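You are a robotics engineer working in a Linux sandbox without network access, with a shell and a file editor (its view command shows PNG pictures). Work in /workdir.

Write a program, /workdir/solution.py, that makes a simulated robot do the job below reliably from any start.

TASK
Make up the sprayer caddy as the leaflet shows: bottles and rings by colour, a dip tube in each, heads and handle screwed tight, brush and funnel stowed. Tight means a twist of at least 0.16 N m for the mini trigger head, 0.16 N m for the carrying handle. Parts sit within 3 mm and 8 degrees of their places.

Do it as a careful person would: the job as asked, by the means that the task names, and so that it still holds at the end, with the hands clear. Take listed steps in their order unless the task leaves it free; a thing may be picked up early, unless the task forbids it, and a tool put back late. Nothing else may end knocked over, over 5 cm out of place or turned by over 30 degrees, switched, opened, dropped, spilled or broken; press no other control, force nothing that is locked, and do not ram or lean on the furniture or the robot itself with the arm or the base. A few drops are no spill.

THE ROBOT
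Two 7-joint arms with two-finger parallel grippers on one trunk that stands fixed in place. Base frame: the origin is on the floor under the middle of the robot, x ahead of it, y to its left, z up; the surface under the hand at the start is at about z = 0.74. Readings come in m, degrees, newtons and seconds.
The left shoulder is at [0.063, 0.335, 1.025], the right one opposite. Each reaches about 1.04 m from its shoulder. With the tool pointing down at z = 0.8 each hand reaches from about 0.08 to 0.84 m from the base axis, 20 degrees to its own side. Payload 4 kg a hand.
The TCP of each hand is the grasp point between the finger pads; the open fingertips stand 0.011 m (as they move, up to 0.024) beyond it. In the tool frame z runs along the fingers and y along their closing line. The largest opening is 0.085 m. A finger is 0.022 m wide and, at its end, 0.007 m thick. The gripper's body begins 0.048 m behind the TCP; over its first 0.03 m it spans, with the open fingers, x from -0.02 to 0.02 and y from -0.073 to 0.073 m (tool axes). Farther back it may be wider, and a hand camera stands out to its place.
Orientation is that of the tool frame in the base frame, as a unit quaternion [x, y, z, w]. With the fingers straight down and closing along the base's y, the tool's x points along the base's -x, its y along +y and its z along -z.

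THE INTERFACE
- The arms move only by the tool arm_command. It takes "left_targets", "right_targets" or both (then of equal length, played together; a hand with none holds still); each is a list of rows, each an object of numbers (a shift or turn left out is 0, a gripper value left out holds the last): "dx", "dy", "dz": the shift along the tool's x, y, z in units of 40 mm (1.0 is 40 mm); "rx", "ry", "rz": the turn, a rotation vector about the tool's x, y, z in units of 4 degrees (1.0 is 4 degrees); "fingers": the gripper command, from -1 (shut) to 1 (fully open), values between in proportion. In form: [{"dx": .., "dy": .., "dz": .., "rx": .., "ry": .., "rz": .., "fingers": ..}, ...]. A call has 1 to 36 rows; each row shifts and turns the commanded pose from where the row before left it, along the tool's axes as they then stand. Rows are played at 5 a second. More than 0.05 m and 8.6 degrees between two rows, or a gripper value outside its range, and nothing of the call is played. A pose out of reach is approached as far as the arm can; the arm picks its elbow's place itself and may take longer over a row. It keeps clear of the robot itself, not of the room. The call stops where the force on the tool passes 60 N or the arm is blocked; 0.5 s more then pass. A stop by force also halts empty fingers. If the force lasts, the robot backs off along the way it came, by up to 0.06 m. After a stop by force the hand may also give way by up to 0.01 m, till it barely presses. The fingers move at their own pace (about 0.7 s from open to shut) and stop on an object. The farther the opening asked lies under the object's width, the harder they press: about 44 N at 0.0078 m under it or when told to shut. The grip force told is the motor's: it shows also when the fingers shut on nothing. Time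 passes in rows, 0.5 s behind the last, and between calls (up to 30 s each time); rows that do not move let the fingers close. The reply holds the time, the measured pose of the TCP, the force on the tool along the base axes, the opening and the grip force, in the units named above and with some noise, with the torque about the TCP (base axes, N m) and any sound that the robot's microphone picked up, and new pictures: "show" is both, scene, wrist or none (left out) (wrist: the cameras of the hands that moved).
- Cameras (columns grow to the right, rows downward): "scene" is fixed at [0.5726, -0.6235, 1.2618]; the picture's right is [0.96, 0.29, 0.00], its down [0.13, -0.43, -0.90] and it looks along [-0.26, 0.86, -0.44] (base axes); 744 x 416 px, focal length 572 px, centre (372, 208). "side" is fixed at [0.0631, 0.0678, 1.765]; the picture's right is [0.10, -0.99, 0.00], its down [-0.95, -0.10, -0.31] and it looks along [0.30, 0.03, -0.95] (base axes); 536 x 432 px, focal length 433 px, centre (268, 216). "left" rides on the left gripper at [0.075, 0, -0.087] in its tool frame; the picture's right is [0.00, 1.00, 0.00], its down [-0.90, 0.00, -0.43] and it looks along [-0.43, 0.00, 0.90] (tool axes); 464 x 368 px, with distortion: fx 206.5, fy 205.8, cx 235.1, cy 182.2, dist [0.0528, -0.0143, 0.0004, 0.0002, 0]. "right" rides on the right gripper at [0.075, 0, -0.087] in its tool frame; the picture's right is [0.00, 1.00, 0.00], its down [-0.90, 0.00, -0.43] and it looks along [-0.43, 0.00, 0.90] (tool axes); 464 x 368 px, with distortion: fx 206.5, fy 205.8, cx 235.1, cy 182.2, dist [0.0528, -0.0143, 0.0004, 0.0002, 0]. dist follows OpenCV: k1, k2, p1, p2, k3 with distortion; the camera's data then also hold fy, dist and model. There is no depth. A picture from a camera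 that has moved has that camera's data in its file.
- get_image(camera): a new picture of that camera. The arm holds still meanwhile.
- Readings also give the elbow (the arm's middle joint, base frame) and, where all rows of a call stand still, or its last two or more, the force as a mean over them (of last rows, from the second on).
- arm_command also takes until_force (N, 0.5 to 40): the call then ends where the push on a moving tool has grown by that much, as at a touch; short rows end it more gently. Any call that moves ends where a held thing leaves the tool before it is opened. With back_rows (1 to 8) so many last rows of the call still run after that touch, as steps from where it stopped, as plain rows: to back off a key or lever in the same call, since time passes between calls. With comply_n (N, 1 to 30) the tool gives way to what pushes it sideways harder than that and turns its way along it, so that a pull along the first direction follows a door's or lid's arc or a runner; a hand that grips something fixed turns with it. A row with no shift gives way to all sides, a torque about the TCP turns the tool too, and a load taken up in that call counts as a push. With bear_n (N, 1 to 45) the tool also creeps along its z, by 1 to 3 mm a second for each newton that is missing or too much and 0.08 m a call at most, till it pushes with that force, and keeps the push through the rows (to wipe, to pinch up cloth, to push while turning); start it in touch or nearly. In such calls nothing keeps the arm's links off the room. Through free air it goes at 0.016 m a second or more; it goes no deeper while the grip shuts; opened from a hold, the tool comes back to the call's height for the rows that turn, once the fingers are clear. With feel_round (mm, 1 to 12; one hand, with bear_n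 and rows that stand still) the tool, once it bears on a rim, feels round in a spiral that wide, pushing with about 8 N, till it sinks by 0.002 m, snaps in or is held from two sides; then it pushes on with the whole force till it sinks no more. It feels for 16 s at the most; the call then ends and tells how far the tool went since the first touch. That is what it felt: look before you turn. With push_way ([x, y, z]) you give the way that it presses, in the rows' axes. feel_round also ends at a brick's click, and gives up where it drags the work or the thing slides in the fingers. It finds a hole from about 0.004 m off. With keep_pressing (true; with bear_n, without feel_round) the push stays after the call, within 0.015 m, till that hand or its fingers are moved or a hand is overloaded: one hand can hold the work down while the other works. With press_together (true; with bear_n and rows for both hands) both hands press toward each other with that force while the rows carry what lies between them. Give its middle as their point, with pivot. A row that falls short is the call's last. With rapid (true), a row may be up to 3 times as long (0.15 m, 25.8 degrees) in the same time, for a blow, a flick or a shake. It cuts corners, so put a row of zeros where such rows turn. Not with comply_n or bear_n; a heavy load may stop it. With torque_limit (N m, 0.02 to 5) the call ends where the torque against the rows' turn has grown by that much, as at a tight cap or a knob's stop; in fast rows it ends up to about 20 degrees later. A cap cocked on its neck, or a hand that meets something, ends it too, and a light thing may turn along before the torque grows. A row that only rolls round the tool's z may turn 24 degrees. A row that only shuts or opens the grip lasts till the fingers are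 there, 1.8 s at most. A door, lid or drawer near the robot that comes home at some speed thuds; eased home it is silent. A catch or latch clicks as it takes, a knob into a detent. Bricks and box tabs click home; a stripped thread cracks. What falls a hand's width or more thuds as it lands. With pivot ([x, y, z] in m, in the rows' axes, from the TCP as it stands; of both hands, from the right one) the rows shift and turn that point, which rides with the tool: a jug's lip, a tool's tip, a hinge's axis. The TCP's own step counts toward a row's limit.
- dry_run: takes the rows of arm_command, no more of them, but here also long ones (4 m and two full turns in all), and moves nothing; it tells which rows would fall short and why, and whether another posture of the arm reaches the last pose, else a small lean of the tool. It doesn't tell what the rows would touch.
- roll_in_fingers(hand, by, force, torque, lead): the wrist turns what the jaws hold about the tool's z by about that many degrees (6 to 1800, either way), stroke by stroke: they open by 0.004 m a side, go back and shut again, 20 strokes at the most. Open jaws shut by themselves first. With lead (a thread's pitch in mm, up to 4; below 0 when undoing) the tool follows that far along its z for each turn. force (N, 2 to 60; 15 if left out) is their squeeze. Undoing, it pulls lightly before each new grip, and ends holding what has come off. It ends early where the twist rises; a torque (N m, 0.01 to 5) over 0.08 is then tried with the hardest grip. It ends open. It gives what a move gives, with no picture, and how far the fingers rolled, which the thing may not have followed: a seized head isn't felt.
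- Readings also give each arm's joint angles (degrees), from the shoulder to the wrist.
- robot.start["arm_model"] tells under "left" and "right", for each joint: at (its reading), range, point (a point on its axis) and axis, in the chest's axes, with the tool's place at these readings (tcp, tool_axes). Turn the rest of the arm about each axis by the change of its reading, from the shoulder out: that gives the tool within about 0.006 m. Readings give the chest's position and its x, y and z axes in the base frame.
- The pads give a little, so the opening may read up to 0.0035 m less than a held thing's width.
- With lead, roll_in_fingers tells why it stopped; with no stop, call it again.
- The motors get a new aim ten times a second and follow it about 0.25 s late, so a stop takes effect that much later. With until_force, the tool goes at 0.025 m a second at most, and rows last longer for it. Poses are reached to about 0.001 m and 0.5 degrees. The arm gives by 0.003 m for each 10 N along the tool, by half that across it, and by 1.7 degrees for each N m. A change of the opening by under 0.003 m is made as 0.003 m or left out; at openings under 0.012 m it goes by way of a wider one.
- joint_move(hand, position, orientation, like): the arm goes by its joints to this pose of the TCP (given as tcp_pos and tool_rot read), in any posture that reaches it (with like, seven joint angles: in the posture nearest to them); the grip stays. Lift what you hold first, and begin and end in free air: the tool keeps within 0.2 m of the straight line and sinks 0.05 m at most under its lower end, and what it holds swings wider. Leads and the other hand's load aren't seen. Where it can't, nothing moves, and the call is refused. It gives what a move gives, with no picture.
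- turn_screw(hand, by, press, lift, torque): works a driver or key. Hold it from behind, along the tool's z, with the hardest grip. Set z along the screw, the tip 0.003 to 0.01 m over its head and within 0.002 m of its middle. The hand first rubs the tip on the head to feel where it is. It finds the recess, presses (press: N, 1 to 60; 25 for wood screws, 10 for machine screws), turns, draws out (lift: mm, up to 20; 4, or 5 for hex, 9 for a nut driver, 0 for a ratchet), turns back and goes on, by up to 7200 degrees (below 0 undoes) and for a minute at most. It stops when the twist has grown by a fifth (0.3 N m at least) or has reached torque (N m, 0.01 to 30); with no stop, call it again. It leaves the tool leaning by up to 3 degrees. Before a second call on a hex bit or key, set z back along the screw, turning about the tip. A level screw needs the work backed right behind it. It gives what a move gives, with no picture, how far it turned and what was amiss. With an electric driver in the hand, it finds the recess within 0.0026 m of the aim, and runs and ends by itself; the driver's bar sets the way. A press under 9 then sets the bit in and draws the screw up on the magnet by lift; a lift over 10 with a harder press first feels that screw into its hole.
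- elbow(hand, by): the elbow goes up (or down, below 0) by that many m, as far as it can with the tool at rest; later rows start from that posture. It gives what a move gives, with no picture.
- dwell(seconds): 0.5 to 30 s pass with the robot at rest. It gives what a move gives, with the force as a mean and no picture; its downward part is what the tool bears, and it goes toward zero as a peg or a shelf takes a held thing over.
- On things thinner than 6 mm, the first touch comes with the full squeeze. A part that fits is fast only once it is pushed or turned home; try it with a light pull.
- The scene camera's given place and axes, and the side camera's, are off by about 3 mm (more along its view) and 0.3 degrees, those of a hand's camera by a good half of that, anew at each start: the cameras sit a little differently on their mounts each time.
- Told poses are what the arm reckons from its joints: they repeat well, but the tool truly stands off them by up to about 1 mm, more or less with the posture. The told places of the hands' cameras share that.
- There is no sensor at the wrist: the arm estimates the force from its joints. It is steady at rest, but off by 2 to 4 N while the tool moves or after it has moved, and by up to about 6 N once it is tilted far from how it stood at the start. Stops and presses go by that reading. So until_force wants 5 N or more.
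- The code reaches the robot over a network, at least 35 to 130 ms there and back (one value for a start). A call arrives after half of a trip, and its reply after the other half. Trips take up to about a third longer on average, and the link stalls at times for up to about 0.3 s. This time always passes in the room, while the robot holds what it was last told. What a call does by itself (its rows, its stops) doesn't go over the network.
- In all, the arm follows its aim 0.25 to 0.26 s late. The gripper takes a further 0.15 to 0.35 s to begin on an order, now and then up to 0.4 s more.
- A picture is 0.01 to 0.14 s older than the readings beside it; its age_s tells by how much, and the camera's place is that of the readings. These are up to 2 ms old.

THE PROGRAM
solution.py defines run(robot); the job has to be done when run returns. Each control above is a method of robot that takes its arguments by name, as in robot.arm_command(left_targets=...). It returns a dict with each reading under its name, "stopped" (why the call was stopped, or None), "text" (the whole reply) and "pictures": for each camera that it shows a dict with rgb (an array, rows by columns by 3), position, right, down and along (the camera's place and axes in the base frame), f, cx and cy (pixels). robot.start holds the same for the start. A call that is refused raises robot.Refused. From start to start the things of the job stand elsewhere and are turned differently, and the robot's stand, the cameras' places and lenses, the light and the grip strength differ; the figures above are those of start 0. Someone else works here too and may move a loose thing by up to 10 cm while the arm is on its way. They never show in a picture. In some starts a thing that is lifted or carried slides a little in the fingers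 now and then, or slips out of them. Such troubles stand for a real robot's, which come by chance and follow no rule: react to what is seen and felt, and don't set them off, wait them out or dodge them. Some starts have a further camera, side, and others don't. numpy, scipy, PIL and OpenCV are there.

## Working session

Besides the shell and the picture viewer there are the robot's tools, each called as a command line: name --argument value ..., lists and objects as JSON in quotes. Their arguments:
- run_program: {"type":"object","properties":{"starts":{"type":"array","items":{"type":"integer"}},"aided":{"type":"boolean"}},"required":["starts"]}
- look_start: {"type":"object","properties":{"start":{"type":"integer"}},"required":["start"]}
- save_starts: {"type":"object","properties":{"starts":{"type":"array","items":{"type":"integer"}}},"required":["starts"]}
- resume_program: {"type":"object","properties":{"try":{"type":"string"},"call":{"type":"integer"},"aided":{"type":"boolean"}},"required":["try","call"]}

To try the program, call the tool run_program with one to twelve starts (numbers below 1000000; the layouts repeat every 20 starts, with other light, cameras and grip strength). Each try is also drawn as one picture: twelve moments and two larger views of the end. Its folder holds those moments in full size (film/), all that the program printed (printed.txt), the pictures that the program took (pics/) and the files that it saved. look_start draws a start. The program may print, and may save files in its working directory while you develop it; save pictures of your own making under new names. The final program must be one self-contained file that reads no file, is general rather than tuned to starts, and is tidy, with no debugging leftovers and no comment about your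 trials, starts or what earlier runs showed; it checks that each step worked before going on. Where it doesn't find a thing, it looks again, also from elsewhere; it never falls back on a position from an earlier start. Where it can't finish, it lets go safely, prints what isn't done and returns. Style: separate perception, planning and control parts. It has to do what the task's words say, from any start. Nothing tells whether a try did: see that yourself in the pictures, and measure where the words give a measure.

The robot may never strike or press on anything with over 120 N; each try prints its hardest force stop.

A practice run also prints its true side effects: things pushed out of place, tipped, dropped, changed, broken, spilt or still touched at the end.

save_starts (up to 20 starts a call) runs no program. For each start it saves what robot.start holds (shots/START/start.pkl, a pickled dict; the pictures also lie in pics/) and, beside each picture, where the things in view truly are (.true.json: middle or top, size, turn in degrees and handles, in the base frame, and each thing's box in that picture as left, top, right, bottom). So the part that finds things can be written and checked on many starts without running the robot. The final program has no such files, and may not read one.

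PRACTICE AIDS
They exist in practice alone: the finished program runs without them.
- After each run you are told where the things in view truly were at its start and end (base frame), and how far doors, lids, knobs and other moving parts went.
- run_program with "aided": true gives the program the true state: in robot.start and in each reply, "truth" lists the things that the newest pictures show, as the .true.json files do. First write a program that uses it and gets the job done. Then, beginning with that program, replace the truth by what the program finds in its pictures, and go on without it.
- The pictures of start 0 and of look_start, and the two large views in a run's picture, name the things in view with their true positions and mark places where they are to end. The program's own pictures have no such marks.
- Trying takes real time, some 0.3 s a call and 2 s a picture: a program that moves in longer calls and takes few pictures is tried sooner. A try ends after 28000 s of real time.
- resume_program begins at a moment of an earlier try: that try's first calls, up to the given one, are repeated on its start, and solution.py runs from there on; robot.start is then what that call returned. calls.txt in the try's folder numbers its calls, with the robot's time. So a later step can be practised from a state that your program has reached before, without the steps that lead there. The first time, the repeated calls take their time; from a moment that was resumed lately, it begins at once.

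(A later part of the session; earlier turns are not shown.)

```bash
cd /workdir && cat src/g_job.py
```

```text
# ======================================================================================
# The job
# ======================================================================================

class Job:
    """Fills the caddy's slots in the leaflet's order."""

    PATIENCE = 8        # failures after which a slot is given up

    def __init__(self, robot):
        self.body = Body(robot)
        self.scene = Scene(Bench(self.nearest_wall()))
        self.pilot = Pilot(self.body, self.scene)
        self.hands = Hands(self.body, self.scene, self.pilot)
        self.slot = None        # the one that is being worked on
        self.sought = []        # lost things that have been looked for

    def nearest_wall(self):
        """The wall on the left can be no nearer than the left arm stands at the start."""
        hand = carry(self.body.tool("left"), whole_hand(WIDEST).corners)[:, 1].max()
        arm = self.body.arms["left"].balls(self.body.joints("left"))[0][:, 1].max() + Arm.GIRTH
        return max(hand, arm, self.body.arms["left"].shoulder[1] + 0.12) + 5 * MM

    def wanted(self, kind, colour):
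        """How many things of a kind and colour the job needs but has not found."""
        needed = sum((slot.kind, slot.colour) == (kind, colour) and not slot.part for slot in self.scene.slots)
        return (needed if kind in FITS else 1) - len(self.scene.loose(kind, colour))

    def find_all(self, views, kind, colour=None, **where):
        """Searches the views for what is wanted of a kind; if they fall short, returns the best false trail."""
        while self.wanted(kind, colour) > 0:
            sighting = self.scene.find(views, kind, colour, **where)
            if not sighting.credible:
                return sighting
        return None

    def survey(self):
        scene = self.scene
        fixed = [self.body.view(camera, picture) for camera, picture in self.body.robot.start["pictures"].items()
                 if camera not in HANDS]
        views = self.pilot.scan_table()
        for hand in HANDS:
            own = [view for view in views if view.hand == hand]
            error = self.body.calibrate(hand, sorted(own, key=lambda view: view.pose[2, 2])[:2])
            for view in own:
                view.pose = view.pose @ error
        scene.bench = Bench(find_wall(views) or scene.bench.wall, find_edge(views))
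        scene.things = scene.others(scene.one("unseen"))
        self.find_all(views, "caddy")
        self.find_all(views + fixed, "leaflet", area=np.array([[0.65, -0.15], [1.0, 0.45]]))
        for kind in ("rack", "board"):
            self.find_all(views, kind)
        for kind, colour in itertools.product(("bottle", "ring"), POCKETS):
            self.find_all(views + fixed * (kind == "bottle"), kind, colour)
        for kind in ("handle", "tube", "brush"):
            self.find_all(views, kind)
        board = scene.one("board")
        views = [view for view in views if view.hand == "right"]
        if board:
            along = board.pose[:3, 0] * np.sign(board.pose[0, 0])
            stations = (0.12, PITCHED), (0.06, FACING), (-0.06, FACING), (-0.17, FACING)
            views += self.pilot.scan("right", [(*(board.centre + offset * along)[:2], 0.9, lean) for offset, lean in stations])
        self.find_all(views, "funnel")
        if board:
            self.find_all(views, "head", area=np.clip(board.centre[:2] + [[-0.28, -0.14], [0.28, 0.14]], *scene.area()))

    def hunt(self, kind, colour):
        """Looks for what is missing: round where it was last, all over the table, and closely at what looked most like it."""
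        scene = self.scene

        def look_round(point, reach, fallen):
            views, area = self.pilot.scan_round(point), scene.area(point, reach)
            if self.find_all(views, kind, colour, area=area) and fallen:
                self.find_all(views, kind, colour, area=scene.area(point, 0.1), fallen=True)

        for old in [thing for thing in scene.last_seen if (thing.kind, thing.colour) == (kind, colour)]:
            if self.wanted(kind, colour) > 0:
                look_round(old.centre, 0.16, kind in FITS)
        if self.wanted(kind, colour) > 0:
            views = self.pilot.scan_table()
            trails = [self.find_all(views, kind, colour, area=area) for area in [scene.area(), *scene.tiles()]]
            trails = sorted((trail for trail in trails if trail and trail.in_sight), key=lambda trail: -trail.quality)
            for place in distinct(trails[0].thing, [trail.thing.pose for trail in trails], 0.1, 2) if trails else ():
                if self.wanted(kind, colour) > 0:
                    look_round(carry(place, trails[0].thing.shape.centre), 0.08, kind in FITS)
        if self.wanted(kind, colour) <= 0:
            scene.last_seen = [thing for thing in scene.last_seen if (thing.kind, thing.colour) != (kind, colour)]

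    def catch_up(self):
        """Looks for what has gone from its place, so that the hands can keep clear of it."""
        while news := [thing for thing in self.scene.last_seen if thing not in self.sought]:
            self.sought += [thing for thing in news if thing.name == news[0].name]
            self.hunt(news[0].kind, news[0].colour)
        if not self.scene.one("caddy"):
            self.hunt("caddy", None)
        if not self.scene.one("caddy"):
            raise Trouble("the caddy is nowhere to be seen")

    def choose(self, slots):
        """The slot, part and plan to go on with, and the least room that the plan leaves."""
        for least_room, detours in ((1.5 * MM, False), (1.5 * MM, True), (0.3 * MM, True), (-1 * MM, True)):
            best = Plan(), None, None
            for slot in slots if slots[0].colour else slots[:1]:
                for part in self.scene.loose(slot.kind, slot.colour):
                    plan = self.hands.planner(part, least_room).plan(slot, self.scene.seat(slot), detours=detours)
                    best = min(best, (plan, slot, part), key=lambda option: option[0].cost)
                    if best[0].cost < (2.3 if part.pose[2, 2] < 0.9 else 0.8):
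                        return *best, least_room
            if best[0].start:
                return *best, least_room
        for part in self.scene.loose(slots[0].kind, slots[0].colour):       # it may have been mistaken: look for it anew
            self.scene.lose(part)
        raise Trouble(f"no way to take and fit the {slots[0].name}")

    def carry_on(self, slot, part):
        """Takes a held part one step nearer to its slot. One that is held badly is put down, to be taken anew."""
        for least_room in (1.5 * MM, 0.0) if self.hands.doubts < 2 else ():
            step = self.hands.planner(part, least_room).plan(slot, self.scene.seat(slot), self.hands.held(part)).step
            if isinstance(step, Meeting):
                return self.hands.hand_over(part, step)
            if step:
                return self.hands.fit(part, slot, step) if step.in_slot else self.hands.set_down(part, step)
        slot.failures += 0.5
        return self.hands.put_away(part)

    def advance(self, slots):
        """One step towards filling one of the slots, which are all of a kind."""
        part = self.scene.load("left") or self.scene.load("right")
        if not part:
            slots = sorted(slots, key=lambda slot: (not slot.part, slot.failures))
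            self.slot = slots[0]
        self.catch_up()
        if part:
            return self.carry_on(self.slot, part)
        if self.slot.part:
            return self.hands.go_on(self.slot)
        if not self.scene.loose(self.slot.kind, self.slot.colour):
            self.hunt(self.slot.kind, self.slot.colour)
            self.slot.failures += 2 * (not self.scene.loose(self.slot.kind, self.slot.colour))
        plan, self.slot, part, least_room = self.choose(slots)
        return self.hands.take(part, plan.start, least_room)

    def recover(self):
        """Sorts out what the hands hold after a step that failed, and looks whether things still stand as they did."""
        target, self.hands.target = self.hands.target, None
        for hand in HANDS:
            self.body.rest(hand)
            if self.scene.load(hand) and not self.body.holds(hand):
                self.hands.release(self.scene.load(hand))
                target = None
            elif self.body.holds(hand) and not self.scene.load(hand):
                self.hands.let_go(hand, min(WIDEST, self.body.opening(hand) + 0.014))
        if target:
            self.hands.misses.append(target.tool)
            self.hands.doubts += 0.5
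            if not self.scene.load(target.hand):
                self.scene.review(self.pilot.scan_round(target.tool[:3, 3]), target.tool[:3, 3], 0.1)

    def attempt(self, step, *arguments):
        """Runs a step and returns how much of a failure it was, from 0 to 1."""
        try:
            step(*arguments)
            return 0.0
        except Moved as moved:
            print(f"Not where it was: {moved}.")
            return 0.5
        except Exception as trouble:
            print(f"Trouble: {trouble}.")
            if step != self.recover:
                self.attempt(self.recover)
            return 1.0

    def open_slots(self, kind):
        """The slots of a kind that are still worth a try and have all that goes under them."""
        slots = self.scene.slots
        return [slot for k, slot in enumerate(slots) if slot.kind == kind and not slot.done and slot.failures < self.PATIENCE
                and all(other.done for other in slots[:k] if slot.pocket and other.pocket == slot.pocket)]

    def empty_hands(self):
        for hand, _ in itertools.product(HANDS, range(10)):
            if self.scene.load(hand):
                self.attempt(self.hands.put_away, self.scene.load(hand))

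    def run(self):
        if self.attempt(self.survey):
            self.attempt(self.survey)
        for kind in FITS:
            while slots := self.open_slots(kind):
                failure = self.attempt(self.advance, slots)
                for slot in [self.slot] if self.slot in slots else slots:
                    slot.failures += failure
                if self.slot.failures >= self.PATIENCE:
                    self.empty_hands()
        for hand in HANDS:
            self.attempt(self.pilot.park, hand)
        undone = [slot.name for slot in self.scene.slots if not slot.done]
        print("Not done: " + ", ".join(undone) + "." if undone else "The caddy is made up.")


def run(robot):
    cv2.setNumThreads(1)
    Job(robot).run()
```

```bash
cd /workdir && cat src/b2_parts.py && cat dev/exp1.py
```

```text
POCKETS = dict(green=(50, -50), yellow=(-50, -50), red=(50, 50), blue=(-50, 50))     # in the caddy, mm
BRUSH_HOLE, FUNNEL_HOLE = (0, 66), (0, -64)
PEGS = (-94.5, -31.5, 31.5, 94.5)                                                     # along the peg board, mm
RACK_PLACES = dict(funnel=[(0, 0, 8)], brush=[(50, 0, 8)], tube=[(x, 0, 10) for x in (90, 126, 162, 198)])


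def disc(radius, height, tone=None, at=(0, 0)):
    return Solid(lathe((radius, height - 0.1), (radius, height + 0.1)) + [*at, 0], tone)


def caddy_shape(_):
    top = (34.8, 35.0)
    marks = [disc(6.4, 34.9, "dark", BRUSH_HOLE), disc(5, 34.9, "dark", FUNNEL_HOLE)]
    for colour, (x, y) in POCKETS.items():
        marks += [Solid(box((x - 21.7, x + 21.7), (y - 21.7, y + 21.7), top), "dark"),
                  Solid(box(np.sign(x) * np.array([75, 84.1]), (y - 20, y + 20), top), colour),
                  Solid(box((x - 20, x + 20), np.sign(y) * np.array([75, 84.1]), top), colour)]
    return Shape([Solid(slab(88, 88, 12, 0, 34.9)), Solid(lathe((3.8, 35), (3.8, 53.5), sides=12))], marks, 9)


def bottle_shape(colour):
    body = np.vstack([slab(19.5, 19.5, 4.5, 0), slab(21, 21, 5, 1.5, 72), lathe((15.3, 77.6))])
    return Shape([Solid(body, "milky"), Solid(lathe((9.7, 77.6), (9.7, 101)), "milky")],
                 [Solid(slab(21.15, 21.15, 5, 35, 66), colour), disc(7.5, 101)], 8)


def ring_shape(colour):
    return Shape([Solid(lathe((16, 0), (16, 9), sides=32), colour)], [disc(10.8, 0), disc(10.8, 9)], 3.5)


def tube_shape(_):
    return Shape([Solid(lathe((6, 86), (5.8, 97), (5, 98)), "white"), Solid(lathe((9.6, 84.9), (9.6, 86.3)), "white"),
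                  Solid(lathe((6.1, 72), (6.5, 77), (6.5, 84.9)), "white"),
                  Solid(lathe((2.1, 10), (2.1, 72), sides=12), "white"),
                  Solid(lathe((2.6, 0), (4.1, 3), (4.1, 10), sides=16), "blue")], spacing=3.5)


def brush_shape(_):
    return Shape([Solid(lathe((5.9, 0), (5.9, 64)), "teal"), Solid(lathe((7.5, 64), (7.5, 100)))],
                 [disc(7.3, 100, "white")], 4.5)


def funnel_shape(_):
    return Shape([Solid(lathe((4.2, 0), (4.3, 32.4), sides=16), "orange"),
                  Solid(lathe((4.3, 32.4), (22, 54.7), (22, 64), sides=32), "orange")], [disc(20.6, 64, "orange")])


def head_shape(_):
    """The collar's opening is at the origin; the nozzle points along x."""
    body = mirrored((-10.4, 6.5, 28.6), (-12.3, 6.5, 36.8), (-5.3, 6.5, 43.1), (24.5, 6.1, 41.5), (24.5, 6.1, 36.4),
                    (11.5, 6.5, 30))
    nozzle = lathe((5.2, 25), (5.2, 33.5), (4.2, 34.5), sides=16)[:, ::-1] + [0, 0, 38.6]
    trigger = mirrored((17.7, 4.6, 28.2), (24.1, 4.6, 31.5), (30, 4.6, 9.3), (26.4, 4.6, 9.3))
    seam = [disc(13, 13), disc(12.15, 14)]      # both sides of the dark gap over the collar
    return Shape([Solid(lathe((13.8, 0), (13.8, 12.5), (13.3, 13)), "white"), Solid(lathe((12.1, 13), (12.1, 25.5)), "white"),
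                  Solid(rounded(body, 2.7), "white"), Solid(nozzle, "black"), Solid(trigger, "black")],
                 [disc(10.5, 0), *seam], 4.5)


def handle_shape(_):
    """The foot is at the origin; the bar lies along x."""
    return Shape([Solid(lathe((19, 0), (19, 5), sides=32), "black"), Solid(lathe((9.5, 5), (7, 30)), "black"),
                  Solid(lathe((7, 30), (7, 134)), "black"),
                  Solid(rounded(box((-27.8, 27.8), (-3.9, 3.9), (137, 145.8)), 4.2), "black")], [disc(4.5, 0)], 6)


def rack_shape(_):
    wide = (-25, 25)
    blocks = [box((-26.5, 222), (-35, 35), (0, 8)), box((-26.5, 69.5), wide, (8, 30.5)),
              box((69.5, 222), wide, (85, 94.6)), box((69.5, 77), wide, (8, 85)), box((214.5, 222), wide, (8, 85))]
    return Shape([Solid(block, "wood") for block in blocks], spacing=14)


def board_shape(_):
    pegs = [Solid(lathe((8.7, 10), (8.7, 20), sides=16) + [x, 0, 0], "wood") for x in PEGS]
    return Shape([Solid(box((-119.5, 119.5), (-25, 25), (0, 10)), "wood")] + pegs, spacing=10)


def leaflet_shape(_):
    """The middle of the lower edge is at the origin; the card leans back along x."""
    def patch(corners, proud, tone):
        flat = np.array([(depth, across, up) for across, up in corners for depth in (-proud, 2)], float)
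        return Solid(flat @ turn(Y, 27).T + [0, 0, 2], tone)

    prints = [[(-94, 12), (-163, 12), (-163, 81), (-94, 81)], [(39, 28), (18, 84), (-8, 86), (-33, 50), (-12, 12)],
              [(169, 205), (143, 244), (88, 231), (114, 186)]]
    return Shape([patch(itertools.product((-200, 200), (0, 298)), 0, "pale")],
                 [patch(corners, 0.2, "print") for corners in prints], 20)


def neighbours_shape(_):
    """Room that is left to the next work place, in the rack's frame."""
    return Shape([Solid(box((60, 450), (-300, -70), (0, 125))), Solid(box((330, 600), (-500, -170), (0, 300)))])


def unseen_shape(_):
    """Room that is kept clear of until the table has been looked at."""
    return Shape([Solid(box((200, 700), (-500, 700), (0, 125))), Solid(box((700, 1000), (-500, 700), (0, 300)))])


@dataclass(frozen=True)
class Kind:
    build: callable
    turns: int          # how many turns about its z axis leave it looking the same; 0 for a round thing
    ups: tuple          # its own directions that point up in the ways it comes to rest
    steady: int = 1     # how many of these, from the first on, are fit for setting it down


KINDS = dict(
    unseen=Kind(unseen_shape, 1, (Z,)),
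    neighbours=Kind(neighbours_shape, 1, (Z,)),
    caddy=Kind(caddy_shape, 1, (Z,)),
    rack=Kind(rack_shape, 1, (Z,)),
    board=Kind(board_shape, 2, (Z,)),
    leaflet=Kind(leaflet_shape, 1, (Z,)),
    bottle=Kind(bottle_shape, 4, (Z, X), 2),
    ring=Kind(ring_shape, 0, (Z,)),
    tube=Kind(tube_shape, 0, (unit([1, 0, 0.07]),)),
    brush=Kind(brush_shape, 0, (unit([1, 0, 0.025]), Z, -Z)),
    funnel=Kind(funnel_shape, 0, (unit([1, 0, 0.32]), -Z, Z, unit([1, 0, 0.8]), unit([1, 0, 2])), 2),
    handle=Kind(handle_shape, 2, (Z, unit([0, 1, -0.08])), 2),
    head=Kind(head_shape, 1, (Z, unit([0, 1, -0.1]), unit([0, -1, -0.1]), *spread_directions(28)), 3))


@lru_cache(maxsize=None)
def shape_of(kind, colour=None):
    return KINDS[kind].build(colour)


def make(kind, place, colour=None):
    return Thing(kind, shape_of(kind, colour), place, colour)


@lru_cache(maxsize=1)
def made_up_shape(parts):
    """The caddy with parts in it, each given by its kind, colour, place and spin. Only the colour codes keep their tones."""
    solids, marks = [], []
    for kind, colour, place, spin in (("caddy", None, (0, 0, 0), 0), *parts):
        shape = shape_of(kind, colour)
        for face in shape.faces:
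            corners = carry(pose(place, turn(Z, spin)), face.corners) / MM
            (solids if face in shape.solids else marks).append(Solid(corners, face.tone if colour or kind == "caddy" else None))
    return Shape(solids, marks, 9)


@dataclass(frozen=True)
class Fit:
    """How a kind of part goes into its place."""
    height: float           # of its origin over that of the bottle or caddy, when it has been set in
    depth: float            # how far it goes in from the mouth
    slack: float = 6 * MM   # nothing can hold it up this near to the end of that way
    thread: float = 0.0     # how much farther a thread draws it down
    winding: float = 0.0    # and the angle that this takes
    slide: float = 0.0      # the last of the way, which it slides by itself where a hand has no room
    taps: int = 7           # how often it may be tried at the mouth before its seat in the fingers is in doubt
    heading: float = 0.0    # its turn against the caddy in the leaflet
    hardly_shows: bool = False      # whether, once it is in, pictures cannot tell it from the empty place


ON_BOTTLE = ("ring", "tube", "head")
FITS = dict(bottle=Fit(6 * MM, 29 * MM),
            ring=Fit(78 * MM, 23 * MM, taps=3),
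            tube=Fit(16.6 * MM, 84.5 * MM, taps=5, hardly_shows=True),
            head=Fit(96 * MM, 19 * MM, 4.4 * MM, 6 * MM, 720, taps=13, heading=180),
            handle=Fit(41.5 * MM, 14 * MM, 7 * MM, 3.75 * MM, 1080),
            funnel=Fit(6 * MM, 29 * MM, slide=10 * MM),
            brush=Fit(6 * MM, 29 * MM, slide=12 * MM))


@dataclass(eq=False)
class Slot:
    """A place in the made-up caddy."""
    kind: str
    pocket: str = None
    part: Thing = None      # what has been put there
    spin: float = 0.0       # the part's turn against the leaflet's
    wound: float = 0.0      # how far it has been turned along its thread
    tried: bool = False     # whether a part has been held over its mouth, and so may have dropped in
    done: bool = False
    failures: float = 0.0

    @property
    def fit(self):
        return FITS[self.kind]

    @property
    def colour(self):
        return self.pocket if self.kind in ("bottle", "ring") else None

    @property
    def height(self):
        return self.fit.height + FITS["bottle"].height * (self.kind in ON_BOTTLE)

    @property
    def turns(self):
        """How many turns of the part fit the slot; 0 for any. A screwed part that keeps failing may point anywhere."""
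        return 0 if self.fit.thread and self.failures >= 5 else KINDS[self.kind].turns

    @property
    def to_go(self):
        """The turn that is left to the end of the thread."""
        return self.fit.winding - self.wound

    @property
    def sunk(self):
        """How far the thread has drawn the part down."""
        return self.fit.thread and self.fit.thread * min(1.0, round(self.wound / self.fit.winding, 1))

    @property
    def spot(self):
        return np.array(POCKETS.get(self.pocket) or dict(brush=BRUSH_HOLE, funnel=FUNNEL_HOLE).get(self.kind, (0, 0))) * MM

    @property
    def name(self):
        return f"{self.kind} at the {self.pocket} pocket" if self.pocket else self.kind


# The hand, in its tool frame.

WIDEST = 0.085
CAMERA = pose([0.075, 0, -0.0874], turn(Y, -25.45) @ turn(Z, 90))


def fingertip(opening):
    """How far the fingertips stand beyond the TCP; they swing forward as the fingers close."""
    return np.sqrt(0.0575 ** 2 - (opening / 2 - 0.0057) ** 2) - 0.033


def pinch_point(opening):
    """The point about which a held part turns when it slides in the fingers."""
    return (fingertip(opening) - 5 * MM) * Z


@lru_cache(maxsize=8)
def pads_shape(opening):
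    """The finger ends as the hand's own camera sees them."""
    tip, inner = fingertip(opening) / MM, opening / MM / 2 + 0.8
    arc = [(6.2 + 5.2 * np.cos(a), tip - 5.2 + 5.2 * np.sin(a)) for a in np.radians([0, 30, 60, 90])]
    outline = [(side * x, z) for side in (1, -1) for x, z in [(11.4, tip - 37.8)] + arc]
    rubber, plate = (np.array([(x, inner + y, z) for x, z in outline for y in ys]) for ys in ((0, 0.9), (0.9, 6)))
    back = np.array([(x, inner + y, tip - z) for x in (-8.2, 8.2) for y, z in ((6, 7), (12.1, 11), (12.1, 37.8), (6, 37.8))])
    return Shape([Solid(points * [1, side, 1], tone) for side in (1, -1)
                  for points, tone in ((rubber, "dark"), (plate, None), (back, "dark"))])


@lru_cache(maxsize=24)
def hand_shape(opening, whole=True):
    """Fingers, links and palm; the whole hand also has the camera, its fittings, the wrist and a margin round the links."""
    tip, inner = fingertip(opening) / MM, opening / MM / 2
    crank = 0.8 * (1 - opening / WIDEST)
    knee = (30.6 + 31.5 * np.cos(crank) + 4.1 * np.sin(crank), -83.5 + 31.5 * np.sin(crank) - 4.1 * np.cos(crank))

    def link(start, end, radius, half):
        return np.vstack([lathe((radius, -half), (radius, half), sides=8)[:, [2, 0, 1]] + [0, *joint]
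                          for joint in (start, end)])

    knuckle, heel = (inner + 8, tip - 44.5), (inner + 25.5, tip - 51)
    finger = [box((-11, 11), (inner, inner + 7.2), (tip - 37.5, tip)),
              np.vstack([box((-8, 8), [inner + 7.2], (tip - 44, tip - 6.5)), box((-8, 8), [inner + 13], (tip - 44, tip - 11))]),
              link(knuckle, heel, 7, 13.5), link(heel, knee, *((9, 13.5) if whole else (7, 7))),
              link((30.6, -83.5), knee, *((10, 13.5) if whole else (8, 8))),
              link((13.2, -77.5), knuckle, 6, 19.5)]
    blocks = [points * [1, side, 1] for points in finger for side in (1, -1)]
    blocks.append(np.vstack([box((-18, 18), (-20, 20), [-48]), box((-30, 30), (-42, 42), (-75, -100))]))
    if whole:
        blocks += [lathe((41, -100), (47, -160), (47, -290), sides=12), box((-57, -30), (-16, 16), (-83, -127)),
                   mirrored((66, 14, -92), (84, 14, -83), (98, 14, -110), (81, 14, -121), (40, 8, -125)),
                   box((40, 92), (-46, 46), (-150, -185))]
    return Shape([Solid(points, "black") for points in blocks])


RESUME=None; MAXT=30; NOSIDE=False
ONLY=lambda x: x.kind in('bottle','ring','tube','head')
def setup(j):
    for x in j.scene.slots:
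        if (x.kind=='ring' and x.pocket in('red','blue')) or (x.kind=='tube' and x.pocket in('yellow','blue')): x.done=True
def _risen(self,slot,view,rise):
    ring, evidence = self.slot("ring", slot.pocket).part or self.slot("bottle", slot.pocket).part, Evidence([view], self.others(*self.resting))
    low, high = (evidence.match(ring, shifted(ring.pose, height * Z)[None])[0][0] for height in (0, rise))
    return high > low
Scene.has_risen=_risen
_tighten=Hands.tighten
def _probe(self,slot,hand,axis):
    _tighten(self,slot,hand,axis); b=self.body
    def step(deg):
        aim,before=b.aims[hand],heading(b.tool(hand)[:3,0])
        b.play(hand,[shifted(turned(aim,Z,-deg,axis),-slot.fit.thread*deg/slot.fit.winding*Z)],still=2,bear_n=HOLD_DOWN)
        a=wrap(before-heading(b.tool(hand)[:3,0])); slot.wound+=a; slot.spin-=a
        return f"{slot.wound:.1f}:{b.twist(hand):.2f}:{b.opening(hand)*1000:.1f}"
    log('PROBE',slot.pocket,f'{slot.wound:.0f}')
    out=[]
    while slot.wound>665 and len(out)<30: out.append(step(-4))
    log('BACK',*out); out=[]; tw=[]
    base=np.median([float(step(4).split(':')[1]) for _ in range(5)])
    while len(out)<26 and sum(tw[-3:])<1.2:
        out.append(step(4)); tw.append(b.twist(hand)-base)
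    log('AGAIN',f'{base:.2f}',*out)
Hands.tighten=_probe
```

View /workdir/start0/pics/000_scene.png

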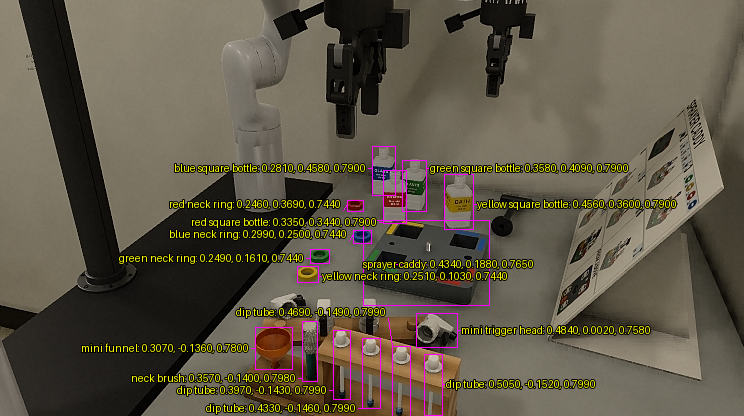

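```bash
cd /workdir && cat dev/t84.py; for c in blue red; do echo == $c; python3 dev/t84.py $c | cut -c1-330; done
```

```text
import glob,re,numpy as np,sys
for d in sorted(glob.glob('/workdir/runs/034_start*')):
    L=open(d+'/log.txt').read().split('\n'); seq=[]; pre=''
    for i,l in enumerate(L):
        if ' FIT head' in l: seq=[]; pre=''
        if ' in: head' in l or 'THREAD' in l or 'CAUGHT' in l: pre+=' '+' '.join(l.split()[3:]).split(' r[')[0]
        m=re.search(r'wind ([\d.]+) twist ([-\d.]+) w([\d.]+)',l)
        if m: seq.append(tuple(map(float,m.groups())))
        m=re.search(r'PROBE (\w+) (\d+)',l)
        if m: p,a=m.group(1),int(m.group(2))
        if ' BACK ' in l: back=np.array([x.split(':') for x in l.split('BACK ')[1].split()],float)
        if ' AGAIN ' in l and p in sys.argv[1:]:
            w=l.split('AGAIN ')[1].split(); again=np.array([x.split(':') for x in w[1:]],float); b=float(w[0])
            f=lambda s:' '.join(f"{x[0]:.0f}:{(x[1]-b)*100:.0f}" for x in s)
            print(d[-2:],p,a,pre,'\n   first',f([x for x in seq if x[0]>690]),'\n   back ',f(back),'\n   again',f(again))
== blue
45 blue 729  in: head True calls 2 d[ 0.5 -0.5 0.3] THREAD True sunk 3.8 wound 250 
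   first 690:10 700:3 710:8 714:9 718:13 722:17 725:40 729:62 
   back  726:25 722:6 718:-23 714:-24 710:-32 707:-31 703:-17 698:-26 694:-34 690:-14 686:-8 682:-11 678:3 674:-5 670:6 666:-9 662:1 
   again 686:1 690:-1 694:-6 698:-4 702:9 706:12 710:10 714:14 718:3 722:15 725:49 729:59
46 blue 728  in: head True calls 2 d[0.3 0.1 0.5] THREAD True sunk 2.7 wound 250 
   first 700:4 710:-3 714:9 717:10 722:9 724:50 728:62 
   back  726:-7 722:-9 718:-20 714:-21 710:-33 706:-23 702:-27 698:-6 694:-4 690:0 686:-6 682:-3 678:-6 674:1 670:0 666:-3 662:-2 
   again 686:5 690:-3 694:-11 698:-2 702:-1 706:8 710:2 714:9 718:12 721:10 725:5 728:75 732:87
47 blue 725  in: head True calls 2 d[0.6 0.5 1.2] THREAD True sunk 2.6 wound 250 
   first 700:0 710:13 714:16 717:24 722:14 725:67 
   back  722:7 718:-23 714:-19 710:-5 706:-8 702:-5 698:-19 694:-18 690:-13 686:-6 682:-6 678:-5 674:-6 670:-9 666:-9 662:-7 
   again 686:13 690:2 694:-7 698:-4 702:-9 706:3 710:8 714:17 717:19 722:20 725:63 728:74
49 blue 728  in: head True calls 2 d[0.4 0.2 1.3] THREAD True sunk 2.8 wound 250 
   first 700:3 710:12 714:19 718:19 722:25 725:61 728:87 
   back  726:24 722:13 718:-4 715:-6 711:-9 706:-15 702:-11 698:-6 694:-7 690:-8 686:-8 682:-11 678:3 674:-13 670:-4 666:7 662:5 
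   again 686:5 690:2 694:6 698:10 702:9 706:11 710:16 714:23 718:26 722:26 726:42 729:98
50 blue 729  in: head True calls 2 d[0.3 0.2 0.5] THREAD True sunk 5.1 wound 250 
   first 690:3 700:16 710:17 714:8 718:19 722:36 725:44 729:83 
   back  726:14 722:2 719:-17 715:-15 710:-16 706:-9 702:-12 698:-8 694:-17 690:-11 686:1 682:4 678:-1 674:-5 670:-3 666:-7 662:-10 
   again 686:3 690:6 694:6 698:13 702:13 706:10 710:12 714:7 718:19 722:11 726:45 729:62 733:83
51 blue 729  in: head True calls 2 d[0.4 0.4 0.6] THREAD True sunk 2.8 wound 250 
   first 690:-5 700:15 710:14 714:14 718:9 722:2 725:37 728:67 
   back  726:20 722:4 718:-24 715:-14 710:-10 706:-8 702:-10 698:-6 694:7 690:-2 686:-8 682:-10 678:-11 674:-11 670:-8 666:3 662:3 
   again 686:-1 690:5 694:6 698:10 702:7 706:13 710:22 714:4 718:12 721:27 725:37 728:92
57 blue 728  in: head True calls 2 d[ 0.4 -0.2 0.5] THREAD True sunk 2.6 wound 250 
   first 700:8 709:2 714:6 718:22 721:14 725:60 728:89 
   back  725:34 722:3 718:-11 714:-19 710:-18 706:-20 702:-15 698:-8 694:-7 690:-7 686:-3 682:-12 678:-14 674:-17 670:-5 666:-11 662:-10 
   again 686:4 690:5 694:0 698:-9 702:3 706:5 710:9 714:8 718:11 722:4 725:45 728:87
58 blue 728  in: head True calls 2 d[ 0.2 -0.2 0.8] THREAD True sunk 3.9 wound 250 
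   first 700:8 710:16 714:19 718:15 722:16 725:68 728:99 
   back  726:45 722:17 719:1 714:-12 710:-21 706:1 702:-25 698:-10 694:-6 690:-2 686:6 682:-5 678:3 674:-8 670:-7 666:0 662:-1 
   again 686:3 690:2 694:7 698:8 702:11 706:16 710:15 714:11 718:32 722:27 725:57 728:98
59 blue 728  in: head True calls 2 d[0.5 0.4 1.8] THREAD True sunk 3.2 wound 250 
   first 700:-3 710:-1 714:6 718:7 722:16 725:53 728:94 
   back  725:49 722:12 718:-12 715:-4 710:-14 706:-13 702:-15 698:-21 694:-23 690:-23 686:-14 682:-15 678:-11 674:-20 670:-16 666:-5 662:-9 
   again 686:2 690:-7 694:-5 698:3 702:17 706:12 710:16 714:9 718:7 722:-4 725:42 728:78 732:80
== red
45 red 721  in: head True calls 2 d[-0.6 -0.6 0.2] THREAD True sunk 4.4 wound 250 
   first 700:0 710:10 713:25 717:60 721:55 
   back  718:0 714:-16 710:-31 706:-28 702:-10 698:-17 694:0 690:-2 686:-4 682:-16 678:-1 674:0 670:-8 666:-15 662:-9 
   again 686:2 690:0 694:-5 698:-15 702:-9 706:-4 710:5 713:23 717:41 721:50 725:51
46 red 721  in: head True calls 2 d[ 0.3 -0.1 0.3] THREAD True sunk 2.5 wound 250 
   first 690:6 700:6 710:17 713:32 717:42 721:48 
   back  718:-5 714:-19 711:-30 706:-26 702:-14 698:-10 694:-5 690:-8 686:2 682:-8 678:-1 674:-2 670:4 666:-6 662:-1 
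   again 686:0 690:5 694:-11 698:-1 702:10 706:11 710:7 713:30 717:34 721:44 725:60
47 red 725  in: head True calls 2 d[-0.1 -0.5 0.9] THREAD True sunk 2.5 wound 250 
   first 700:14 709:10 713:24 717:45 721:51 725:63 
   back  722:4 718:-37 714:-30 710:-21 706:-9 702:-4 698:1 694:7 690:-10 686:5 682:2 678:-2 674:-1 670:-9 666:-8 662:-5 
   again 686:5 690:-5 694:1 698:0 702:8 706:7 710:17 714:21 717:28 721:46 725:56
49 red 717  in: head True calls 2 d[ 0.1 -0. 0.4] THREAD True sunk 2.5 wound 250 
   first 700:5 710:13 713:34 717:24 
   back  714:-7 710:-24 706:-13 702:-5 698:-7 694:-6 690:-11 686:-11 682:-13 678:-2 674:-7 670:-11 666:-8 662:-14 
   again 686:-8 690:-13 694:-6 698:-6 702:-3 706:2 709:9 713:18 717:27 721:31 725:35 729:33 733:41 736:48
50 red 717  in: head True calls 2 d[0.1 0. 0.4] THREAD True sunk 3.9 wound 250 
   first 700:4 709:20 713:30 717:42 
   back  714:-2 710:-6 706:-16 702:-15 698:-13 694:-9 690:3 686:0 682:-12 678:-10 674:-6 670:-15 666:0 662:-7 
   again 686:1 690:6 694:3 698:12 702:8 706:18 709:25 713:33 717:59 721:61
51 red 719  in: head True calls 5 d[-0.3 0.7 0.1] THREAD True sunk 2.8 wound 250 
   first 694:13 704:25 708:22 712:36 715:43 720:38 
   back  716:3 712:-16 708:0 704:-10 700:7 696:-4 692:7 688:-1 684:2 680:6 676:-2 672:7 668:7 664:-7 
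   again 688:5 692:7 696:4 700:0 704:5 708:4 712:18 715:26 719:41 723:30 727:47 731:64
57 red 721  in: head True calls 2 d[0.4 1. 0. ] THREAD True sunk 2.5 wound 250 
   first 700:-7 709:3 713:33 717:50 721:46 
   back  718:-5 714:-11 711:-36 706:-38 702:-19 698:-3 694:0 690:-5 686:2 682:-11 678:-7 674:-7 670:-3 666:-7 662:-8 
   again 686:-2 690:2 694:-2 698:7 702:6 706:12 710:18 713:27 717:46 721:52
58 red 717  in: head True calls 8 d[ 0.4 -0.9 0.4] THREAD True sunk 3.2 wound 250 
   first 700:19 710:29 713:37 717:40 
   back  714:2 710:-13 706:-18 702:-17 698:-16 694:2 690:-3 686:-6 682:-1 678:-4 674:-5 670:-5 666:-15 662:-9 
   again 686:8 690:5 694:-6 698:-1 702:-1 705:9 709:22 713:41 717:37 721:58
59 red 717  in: head True calls 8 d[-0.3 -0.3 -0.6] THREAD True sunk 2.7 wound 250 
   first 699:31 709:38 713:47 717:65 
   back  714:22 710:1 706:-11 702:-16 698:-9 694:-8 690:-4 686:-3 682:-3 678:-4 674:-5 670:-5 666:-3 662:-8 
   again 686:3 690:10 693:0 698:6 701:10 705:15 709:23 713:34 717:41 721:52
```

```bash
cd /workdir && for c in yellow green; do echo == $c; python3 dev/t84.py $c | cut -c1-360; done
```

```text
== yellow
45 yellow 807  in: head True calls 2 d[ 0.4 -0.1 0.2] THREAD True sunk 3.8 wound 250 
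   first 694:4 704:8 714:0 718:3 722:-9 726:-5 730:-2 734:3 738:2 742:6 746:8 750:-14 754:-6 758:-9 762:2 766:-5 770:11 774:-6 784:15 794:5 804:32 807:73 
   back  804:-4 800:-10 796:-7 792:1 788:-5 784:3 780:-9 776:-15 772:-8 768:-19 764:-14 760:1 756:-5 752:-1 748:-15 744:-18 740:-9 736:-12 732:-16 728:-24 724:-3 720:6 716:-10 712:-17 708:-16 704:-15 700:-19 696:-10 692:-3 688:-17 
   again 712:-5 716:-7 720:-1 724:-3 728:4 732:-4 736:-1 740:10 744:0 748:11 752:-10 756:-7 760:12 764:12 768:-4 772:-3 776:-2 780:13 784:1 788:1 792:1 796:9 800:8 804:32 807:68 810:70
46 yellow 818  in: head True calls 2 d[-0.3 -0.7 -0.2] THREAD True sunk 2.5 wound 230 
   first 690:-5 700:-3 710:1 714:-2 718:16 722:25 726:-7 730:-11 734:-4 738:-3 742:-7 746:1 750:-3 754:-9 758:-12 762:-17 766:-6 770:1 780:-15 790:-3 800:-16 810:-3 818:85 
   back  816:29 812:-9 809:-31 805:-17 800:-13 797:-9 793:-20 788:-12 784:-11 781:-26 777:-21 772:-12 768:-6 765:-6 761:-8 756:-14 753:-11 749:-26 745:-31 741:-21 737:-17 732:-30 728:-10 725:-26 721:-23 717:-21 713:-39 709:-30 704:-16 701:-14 
   again 724:12 727:90 730:93
47 yellow 736  CAUGHT True in: head True calls 43 d[ 0.6 -1.5 11.9] THREAD True sunk 3.5 wound 250 
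   first 700:9 709:12 714:6 718:11 722:5 726:-4 729:9 733:55 736:112 
   back  733:47 730:-4 726:-7 722:-4 718:3 714:5 710:-5 706:-10 702:-14 698:-16 694:-14 690:-9 686:-8 682:2 678:-12 674:-9 670:-11 666:-11 662:-8 
   again 686:1 690:-5 694:8 698:8 702:1 706:0 710:5 714:-5 718:2 721:-3 726:-8 730:2 733:20 736:92 740:91
49 yellow 740  in: head True calls 2 d[-0.1 -0.1 0.5] THREAD True sunk 2.5 wound 250 
   first 700:5 710:25 714:9 718:5 722:9 726:0 730:4 734:-6 737:33 740:104 
   back  738:20 734:0 730:9 726:4 722:4 718:-2 714:-12 710:-8 706:-10 702:-8 698:-5 694:-2 690:1 686:6 682:5 678:-4 674:2 670:4 666:4 662:-9 
   again 686:-5 690:-8 694:5 698:17 702:16 706:7 710:5 714:-3 718:1 722:-2 726:2 730:8 734:10 738:11 742:17 746:8 750:4 754:-2 758:-5 762:-11 766:-2 770:4 774:13 776:58 780:116
50 yellow 737  in: head True calls 8 d[ 0.2 -0.4 0.7] THREAD True sunk 4.6 wound 249 
   first 699:-1 710:-3 713:15 718:6 722:5 726:12 730:10 733:22 737:65 
   back  733:23 730:3 726:-3 722:-1 718:-1 714:-2 710:1 706:-1 702:-16 698:5 694:-12 690:-7 686:7 682:-4 678:0 674:1 670:-5 666:-3 662:1 
   again 685:-1 690:2 693:9 698:2 701:10 706:3 709:6 713:19 718:6 722:5 726:1 730:15 733:36 736:68 740:84
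51 yellow 740  in: head True calls 2 d[-0.7 0.6 1. ] THREAD True sunk 2.1 wound 210 
   first 700:24 704:2 714:11 718:7 722:0 726:-14 730:-8 734:14 737:60 740:97 
   back  737:62 734:18 730:0 726:10 722:1 718:-10 714:-9 711:-22 706:13 702:-9 698:5 694:-10 690:2 686:-5 682:-13 678:0 674:2 670:-4 666:-18 662:-16 
   again 686:2 690:3 694:3 698:4 702:15 706:3 710:0 714:11 718:2 722:10 726:3 730:-5 734:6 737:83 740:101
57 yellow 725  in: head True calls 2 d[0.1 0. 0.5] THREAD True sunk 2.3 wound 250 
   first 690:-7 700:8 710:18 714:18 718:24 722:15 725:65 
   back  722:-1 719:-13 715:-19 711:-17 706:-15 702:-3 698:-6 694:-22 690:-14 686:-20 682:-20 678:-9 674:-15 670:-6 666:4 662:-7 
   again 686:3 690:4 694:5 698:11 702:1 706:2 710:7 714:9 718:13 722:8 725:51 728:90
58 yellow 736  in: head True calls 2 d[-0.1 -0.5 0.7] THREAD True sunk 2.2 wound 230 
   first 700:2 710:4 714:8 718:-1 722:-5 726:-18 730:-3 733:22 736:67 
   back  734:12 730:-5 726:1 722:-13 718:-14 714:-3 710:-1 706:-9 702:-6 698:-9 694:-3 690:-13 686:-19 682:1 678:-4 674:-3 670:-13 666:-14 662:-3 
   again 686:-8 690:-5 694:0 698:4 702:-9 706:9 710:3 714:2 718:3 722:2 726:-8 730:1 733:31 736:70 740:87
59 yellow 830  in: head True calls 2 d[-0.2 -0.2 -0.3] THREAD True sunk 2.6 wound 250 
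   first 700:-2 710:5 714:9 718:1 722:6 726:2 730:3 734:1 738:-9 742:-11 746:4 750:-6 754:-5 758:-4 762:1 766:-10 770:-13 774:-8 784:-4 794:2 804:0 814:2 824:20 826:66 830:94 
   back  827:42 824:-12 820:-17 816:-17 812:-12 808:-9 804:-4 800:0 796:-8 792:-9 788:1 784:1 780:1 776:-1 772:-10 768:-7 764:-8 760:-11 756:-6 752:-10 748:-2 744:1 740:4 736:-6 732:-2 728:3 724:0 720:7 716:5 712:-6 
   again 736:10 740:4 744:4 748:8 752:4 756:7 760:7 763:3 768:-6 772:0 776:-2 780:-14 784:-16 788:3 792:-5 796:-7 800:0 804:-11 808:-3 812:6 816:4 820:2 824:13 826:80 830:106
== green
45 green 721  in: head True calls 14 d[ 0.1 -0.7 1.3] THREAD True sunk 3.1 wound 250 
   first 700:6 710:10 714:22 718:37 721:59 
   back  718:4 715:-16 711:-33 707:-32 703:-16 698:-2 694:-11 690:-10 686:-11 682:-11 678:-15 675:-23 670:-12 666:-11 662:-12 
   again 686:2 690:-2 694:-7 698:-5 702:-7 706:6 710:13 714:25 717:31 721:61 725:61
46 green 745  in: head True calls 5 d[-0.3 0.5 0.4] THREAD True sunk 2.9 wound 250 
   first 700:2 710:0 714:3 718:4 722:2 725:10 730:12 733:20 737:26 741:38 745:41 
   back  742:1 738:-1 734:-10 730:-17 726:-28 722:-16 718:-11 714:-8 710:-2 706:8 702:-6 698:-8 694:-6 690:-11 686:2 682:-5 678:-3 674:-12 670:-5 666:-4 662:-9 
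   again 686:-8 690:-3 694:-3 698:-1 701:-2 706:-3 710:-1 714:-2 718:1 722:8 726:1 730:-1 733:23 737:22 741:29 745:32 749:31 753:42 757:52
47 green 753  in: head True calls 2 d[-0.8 0.2 0.8] THREAD True sunk 3.0 wound 250 
   first 700:14 710:15 714:23 718:33 722:30 726:26 730:32 734:32 738:45 741:36 745:43 749:46 753:62 
   back  750:21 746:-2 743:-1 738:0 734:-3 730:-9 726:-10 722:-13 718:-3 714:0 710:10 706:9 702:1 698:-3 694:-7 690:-3 686:3 682:5 678:12 674:2 670:9 666:-2 662:3 
   again 686:15 690:8 694:19 698:5 702:3 706:11 710:17 714:12 718:9 722:30 726:22 730:18 733:37 737:45 741:50
49 green 717  in: head True calls 2 d[-0.1 0.2 0.6] THREAD True sunk 2.3 wound 250 
   first 690:-18 700:-11 710:2 713:21 717:38 
   back  714:-7 710:-23 707:-34 703:-31 698:-27 694:-19 690:-16 686:-24 682:-27 678:-21 674:-25 670:-27 666:-8 662:-1 
   again 686:-8 690:0 694:2 698:-10 702:-6 706:2 710:24 713:25 717:26 721:45 724:59
50 green 745  in: head True calls 5 d[-0.4 0.6 0.7] THREAD True sunk 4.1 wound 250 
   first 700:-1 710:0 714:4 718:5 722:7 726:23 730:19 733:11 737:34 741:29 745:27 
   back  742:7 738:-10 734:-4 730:-14 726:-20 722:-10 718:0 714:-12 710:-15 706:-2 702:0 698:-11 694:1 690:-10 686:-7 682:0 678:-6 674:-1 670:-1 666:3 662:3 
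   again 686:0 690:5 694:-8 698:3 702:0 706:-3 710:7 714:-5 718:9 721:7 726:8 730:12 734:24 737:19 741:25 745:46 749:19 753:55
51 green 717  in: head True calls 2 d[-0.1 0.1 -0. ] THREAD True sunk 2.4 wound 250 
   first 690:4 700:12 710:26 714:35 717:41 
   back  714:-12 711:-19 707:-14 703:-3 698:0 695:3 690:-19 686:-11 682:4 678:-5 674:-7 671:-15 666:-5 662:-4 
   again 686:10 690:5 694:2 698:0 702:-1 706:8 710:4 714:28 717:25 721:36 725:75
57 green 745  in: head True calls 2 d[-0.6 -0.6 0.1] THREAD True sunk 2.3 wound 250 
   first 700:4 710:2 714:-1 718:9 722:12 726:9 730:1 734:3 738:22 741:24 745:39 
   back  742:-4 738:-8 734:-19 730:-13 726:-10 722:-5 718:2 714:-1 710:-2 706:1 702:-2 698:-5 694:-9 690:-10 686:-13 682:-3 678:-5 674:1 670:-1 666:-6 662:-12 
   again 686:4 690:3 694:0 698:5 702:10 706:3 710:5 714:12 718:12 722:7 726:12 730:25 734:26 737:21 741:35 745:31 749:44 753:41 757:45
58 green 715  in: head True calls 8 d[ 0.3 -0.3 0.7] THREAD True sunk 3.0 wound 250 
   first 690:-1 700:9 704:18 708:10 712:9 715:40 
   back  712:-3 708:-15 704:-20 701:-6 696:-1 692:-1 688:-3 684:-10 680:-14 676:-14 672:-4 669:-12 664:-2 
   again 688:-6 692:-6 696:0 700:1 704:7 708:11 712:26 715:28 719:38 723:52 727:53
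59 green 745  in: head True calls 11 d[-0.9 0.8 0.1] THREAD True sunk 2.5 wound 250 
   first 700:-14 710:-3 714:3 718:3 722:11 726:5 729:9 734:15 737:19 741:24 745:31 
   back  742:-3 738:-2 734:-6 730:-4 726:-3 723:-7 718:-19 714:-18 710:-24 706:-13 702:-22 698:-20 694:-24 690:-18 686:-17 682:-18 678:-13 674:-6 670:-6 666:-4 662:3 
   again 686:1 690:0 694:-8 698:-13 702:-11 706:-17 710:-10 714:-5 718:-4 722:-3 726:-3 730:7 734:9 737:16 742:17 745:20 749:21 753:36 757:46 761:46
```

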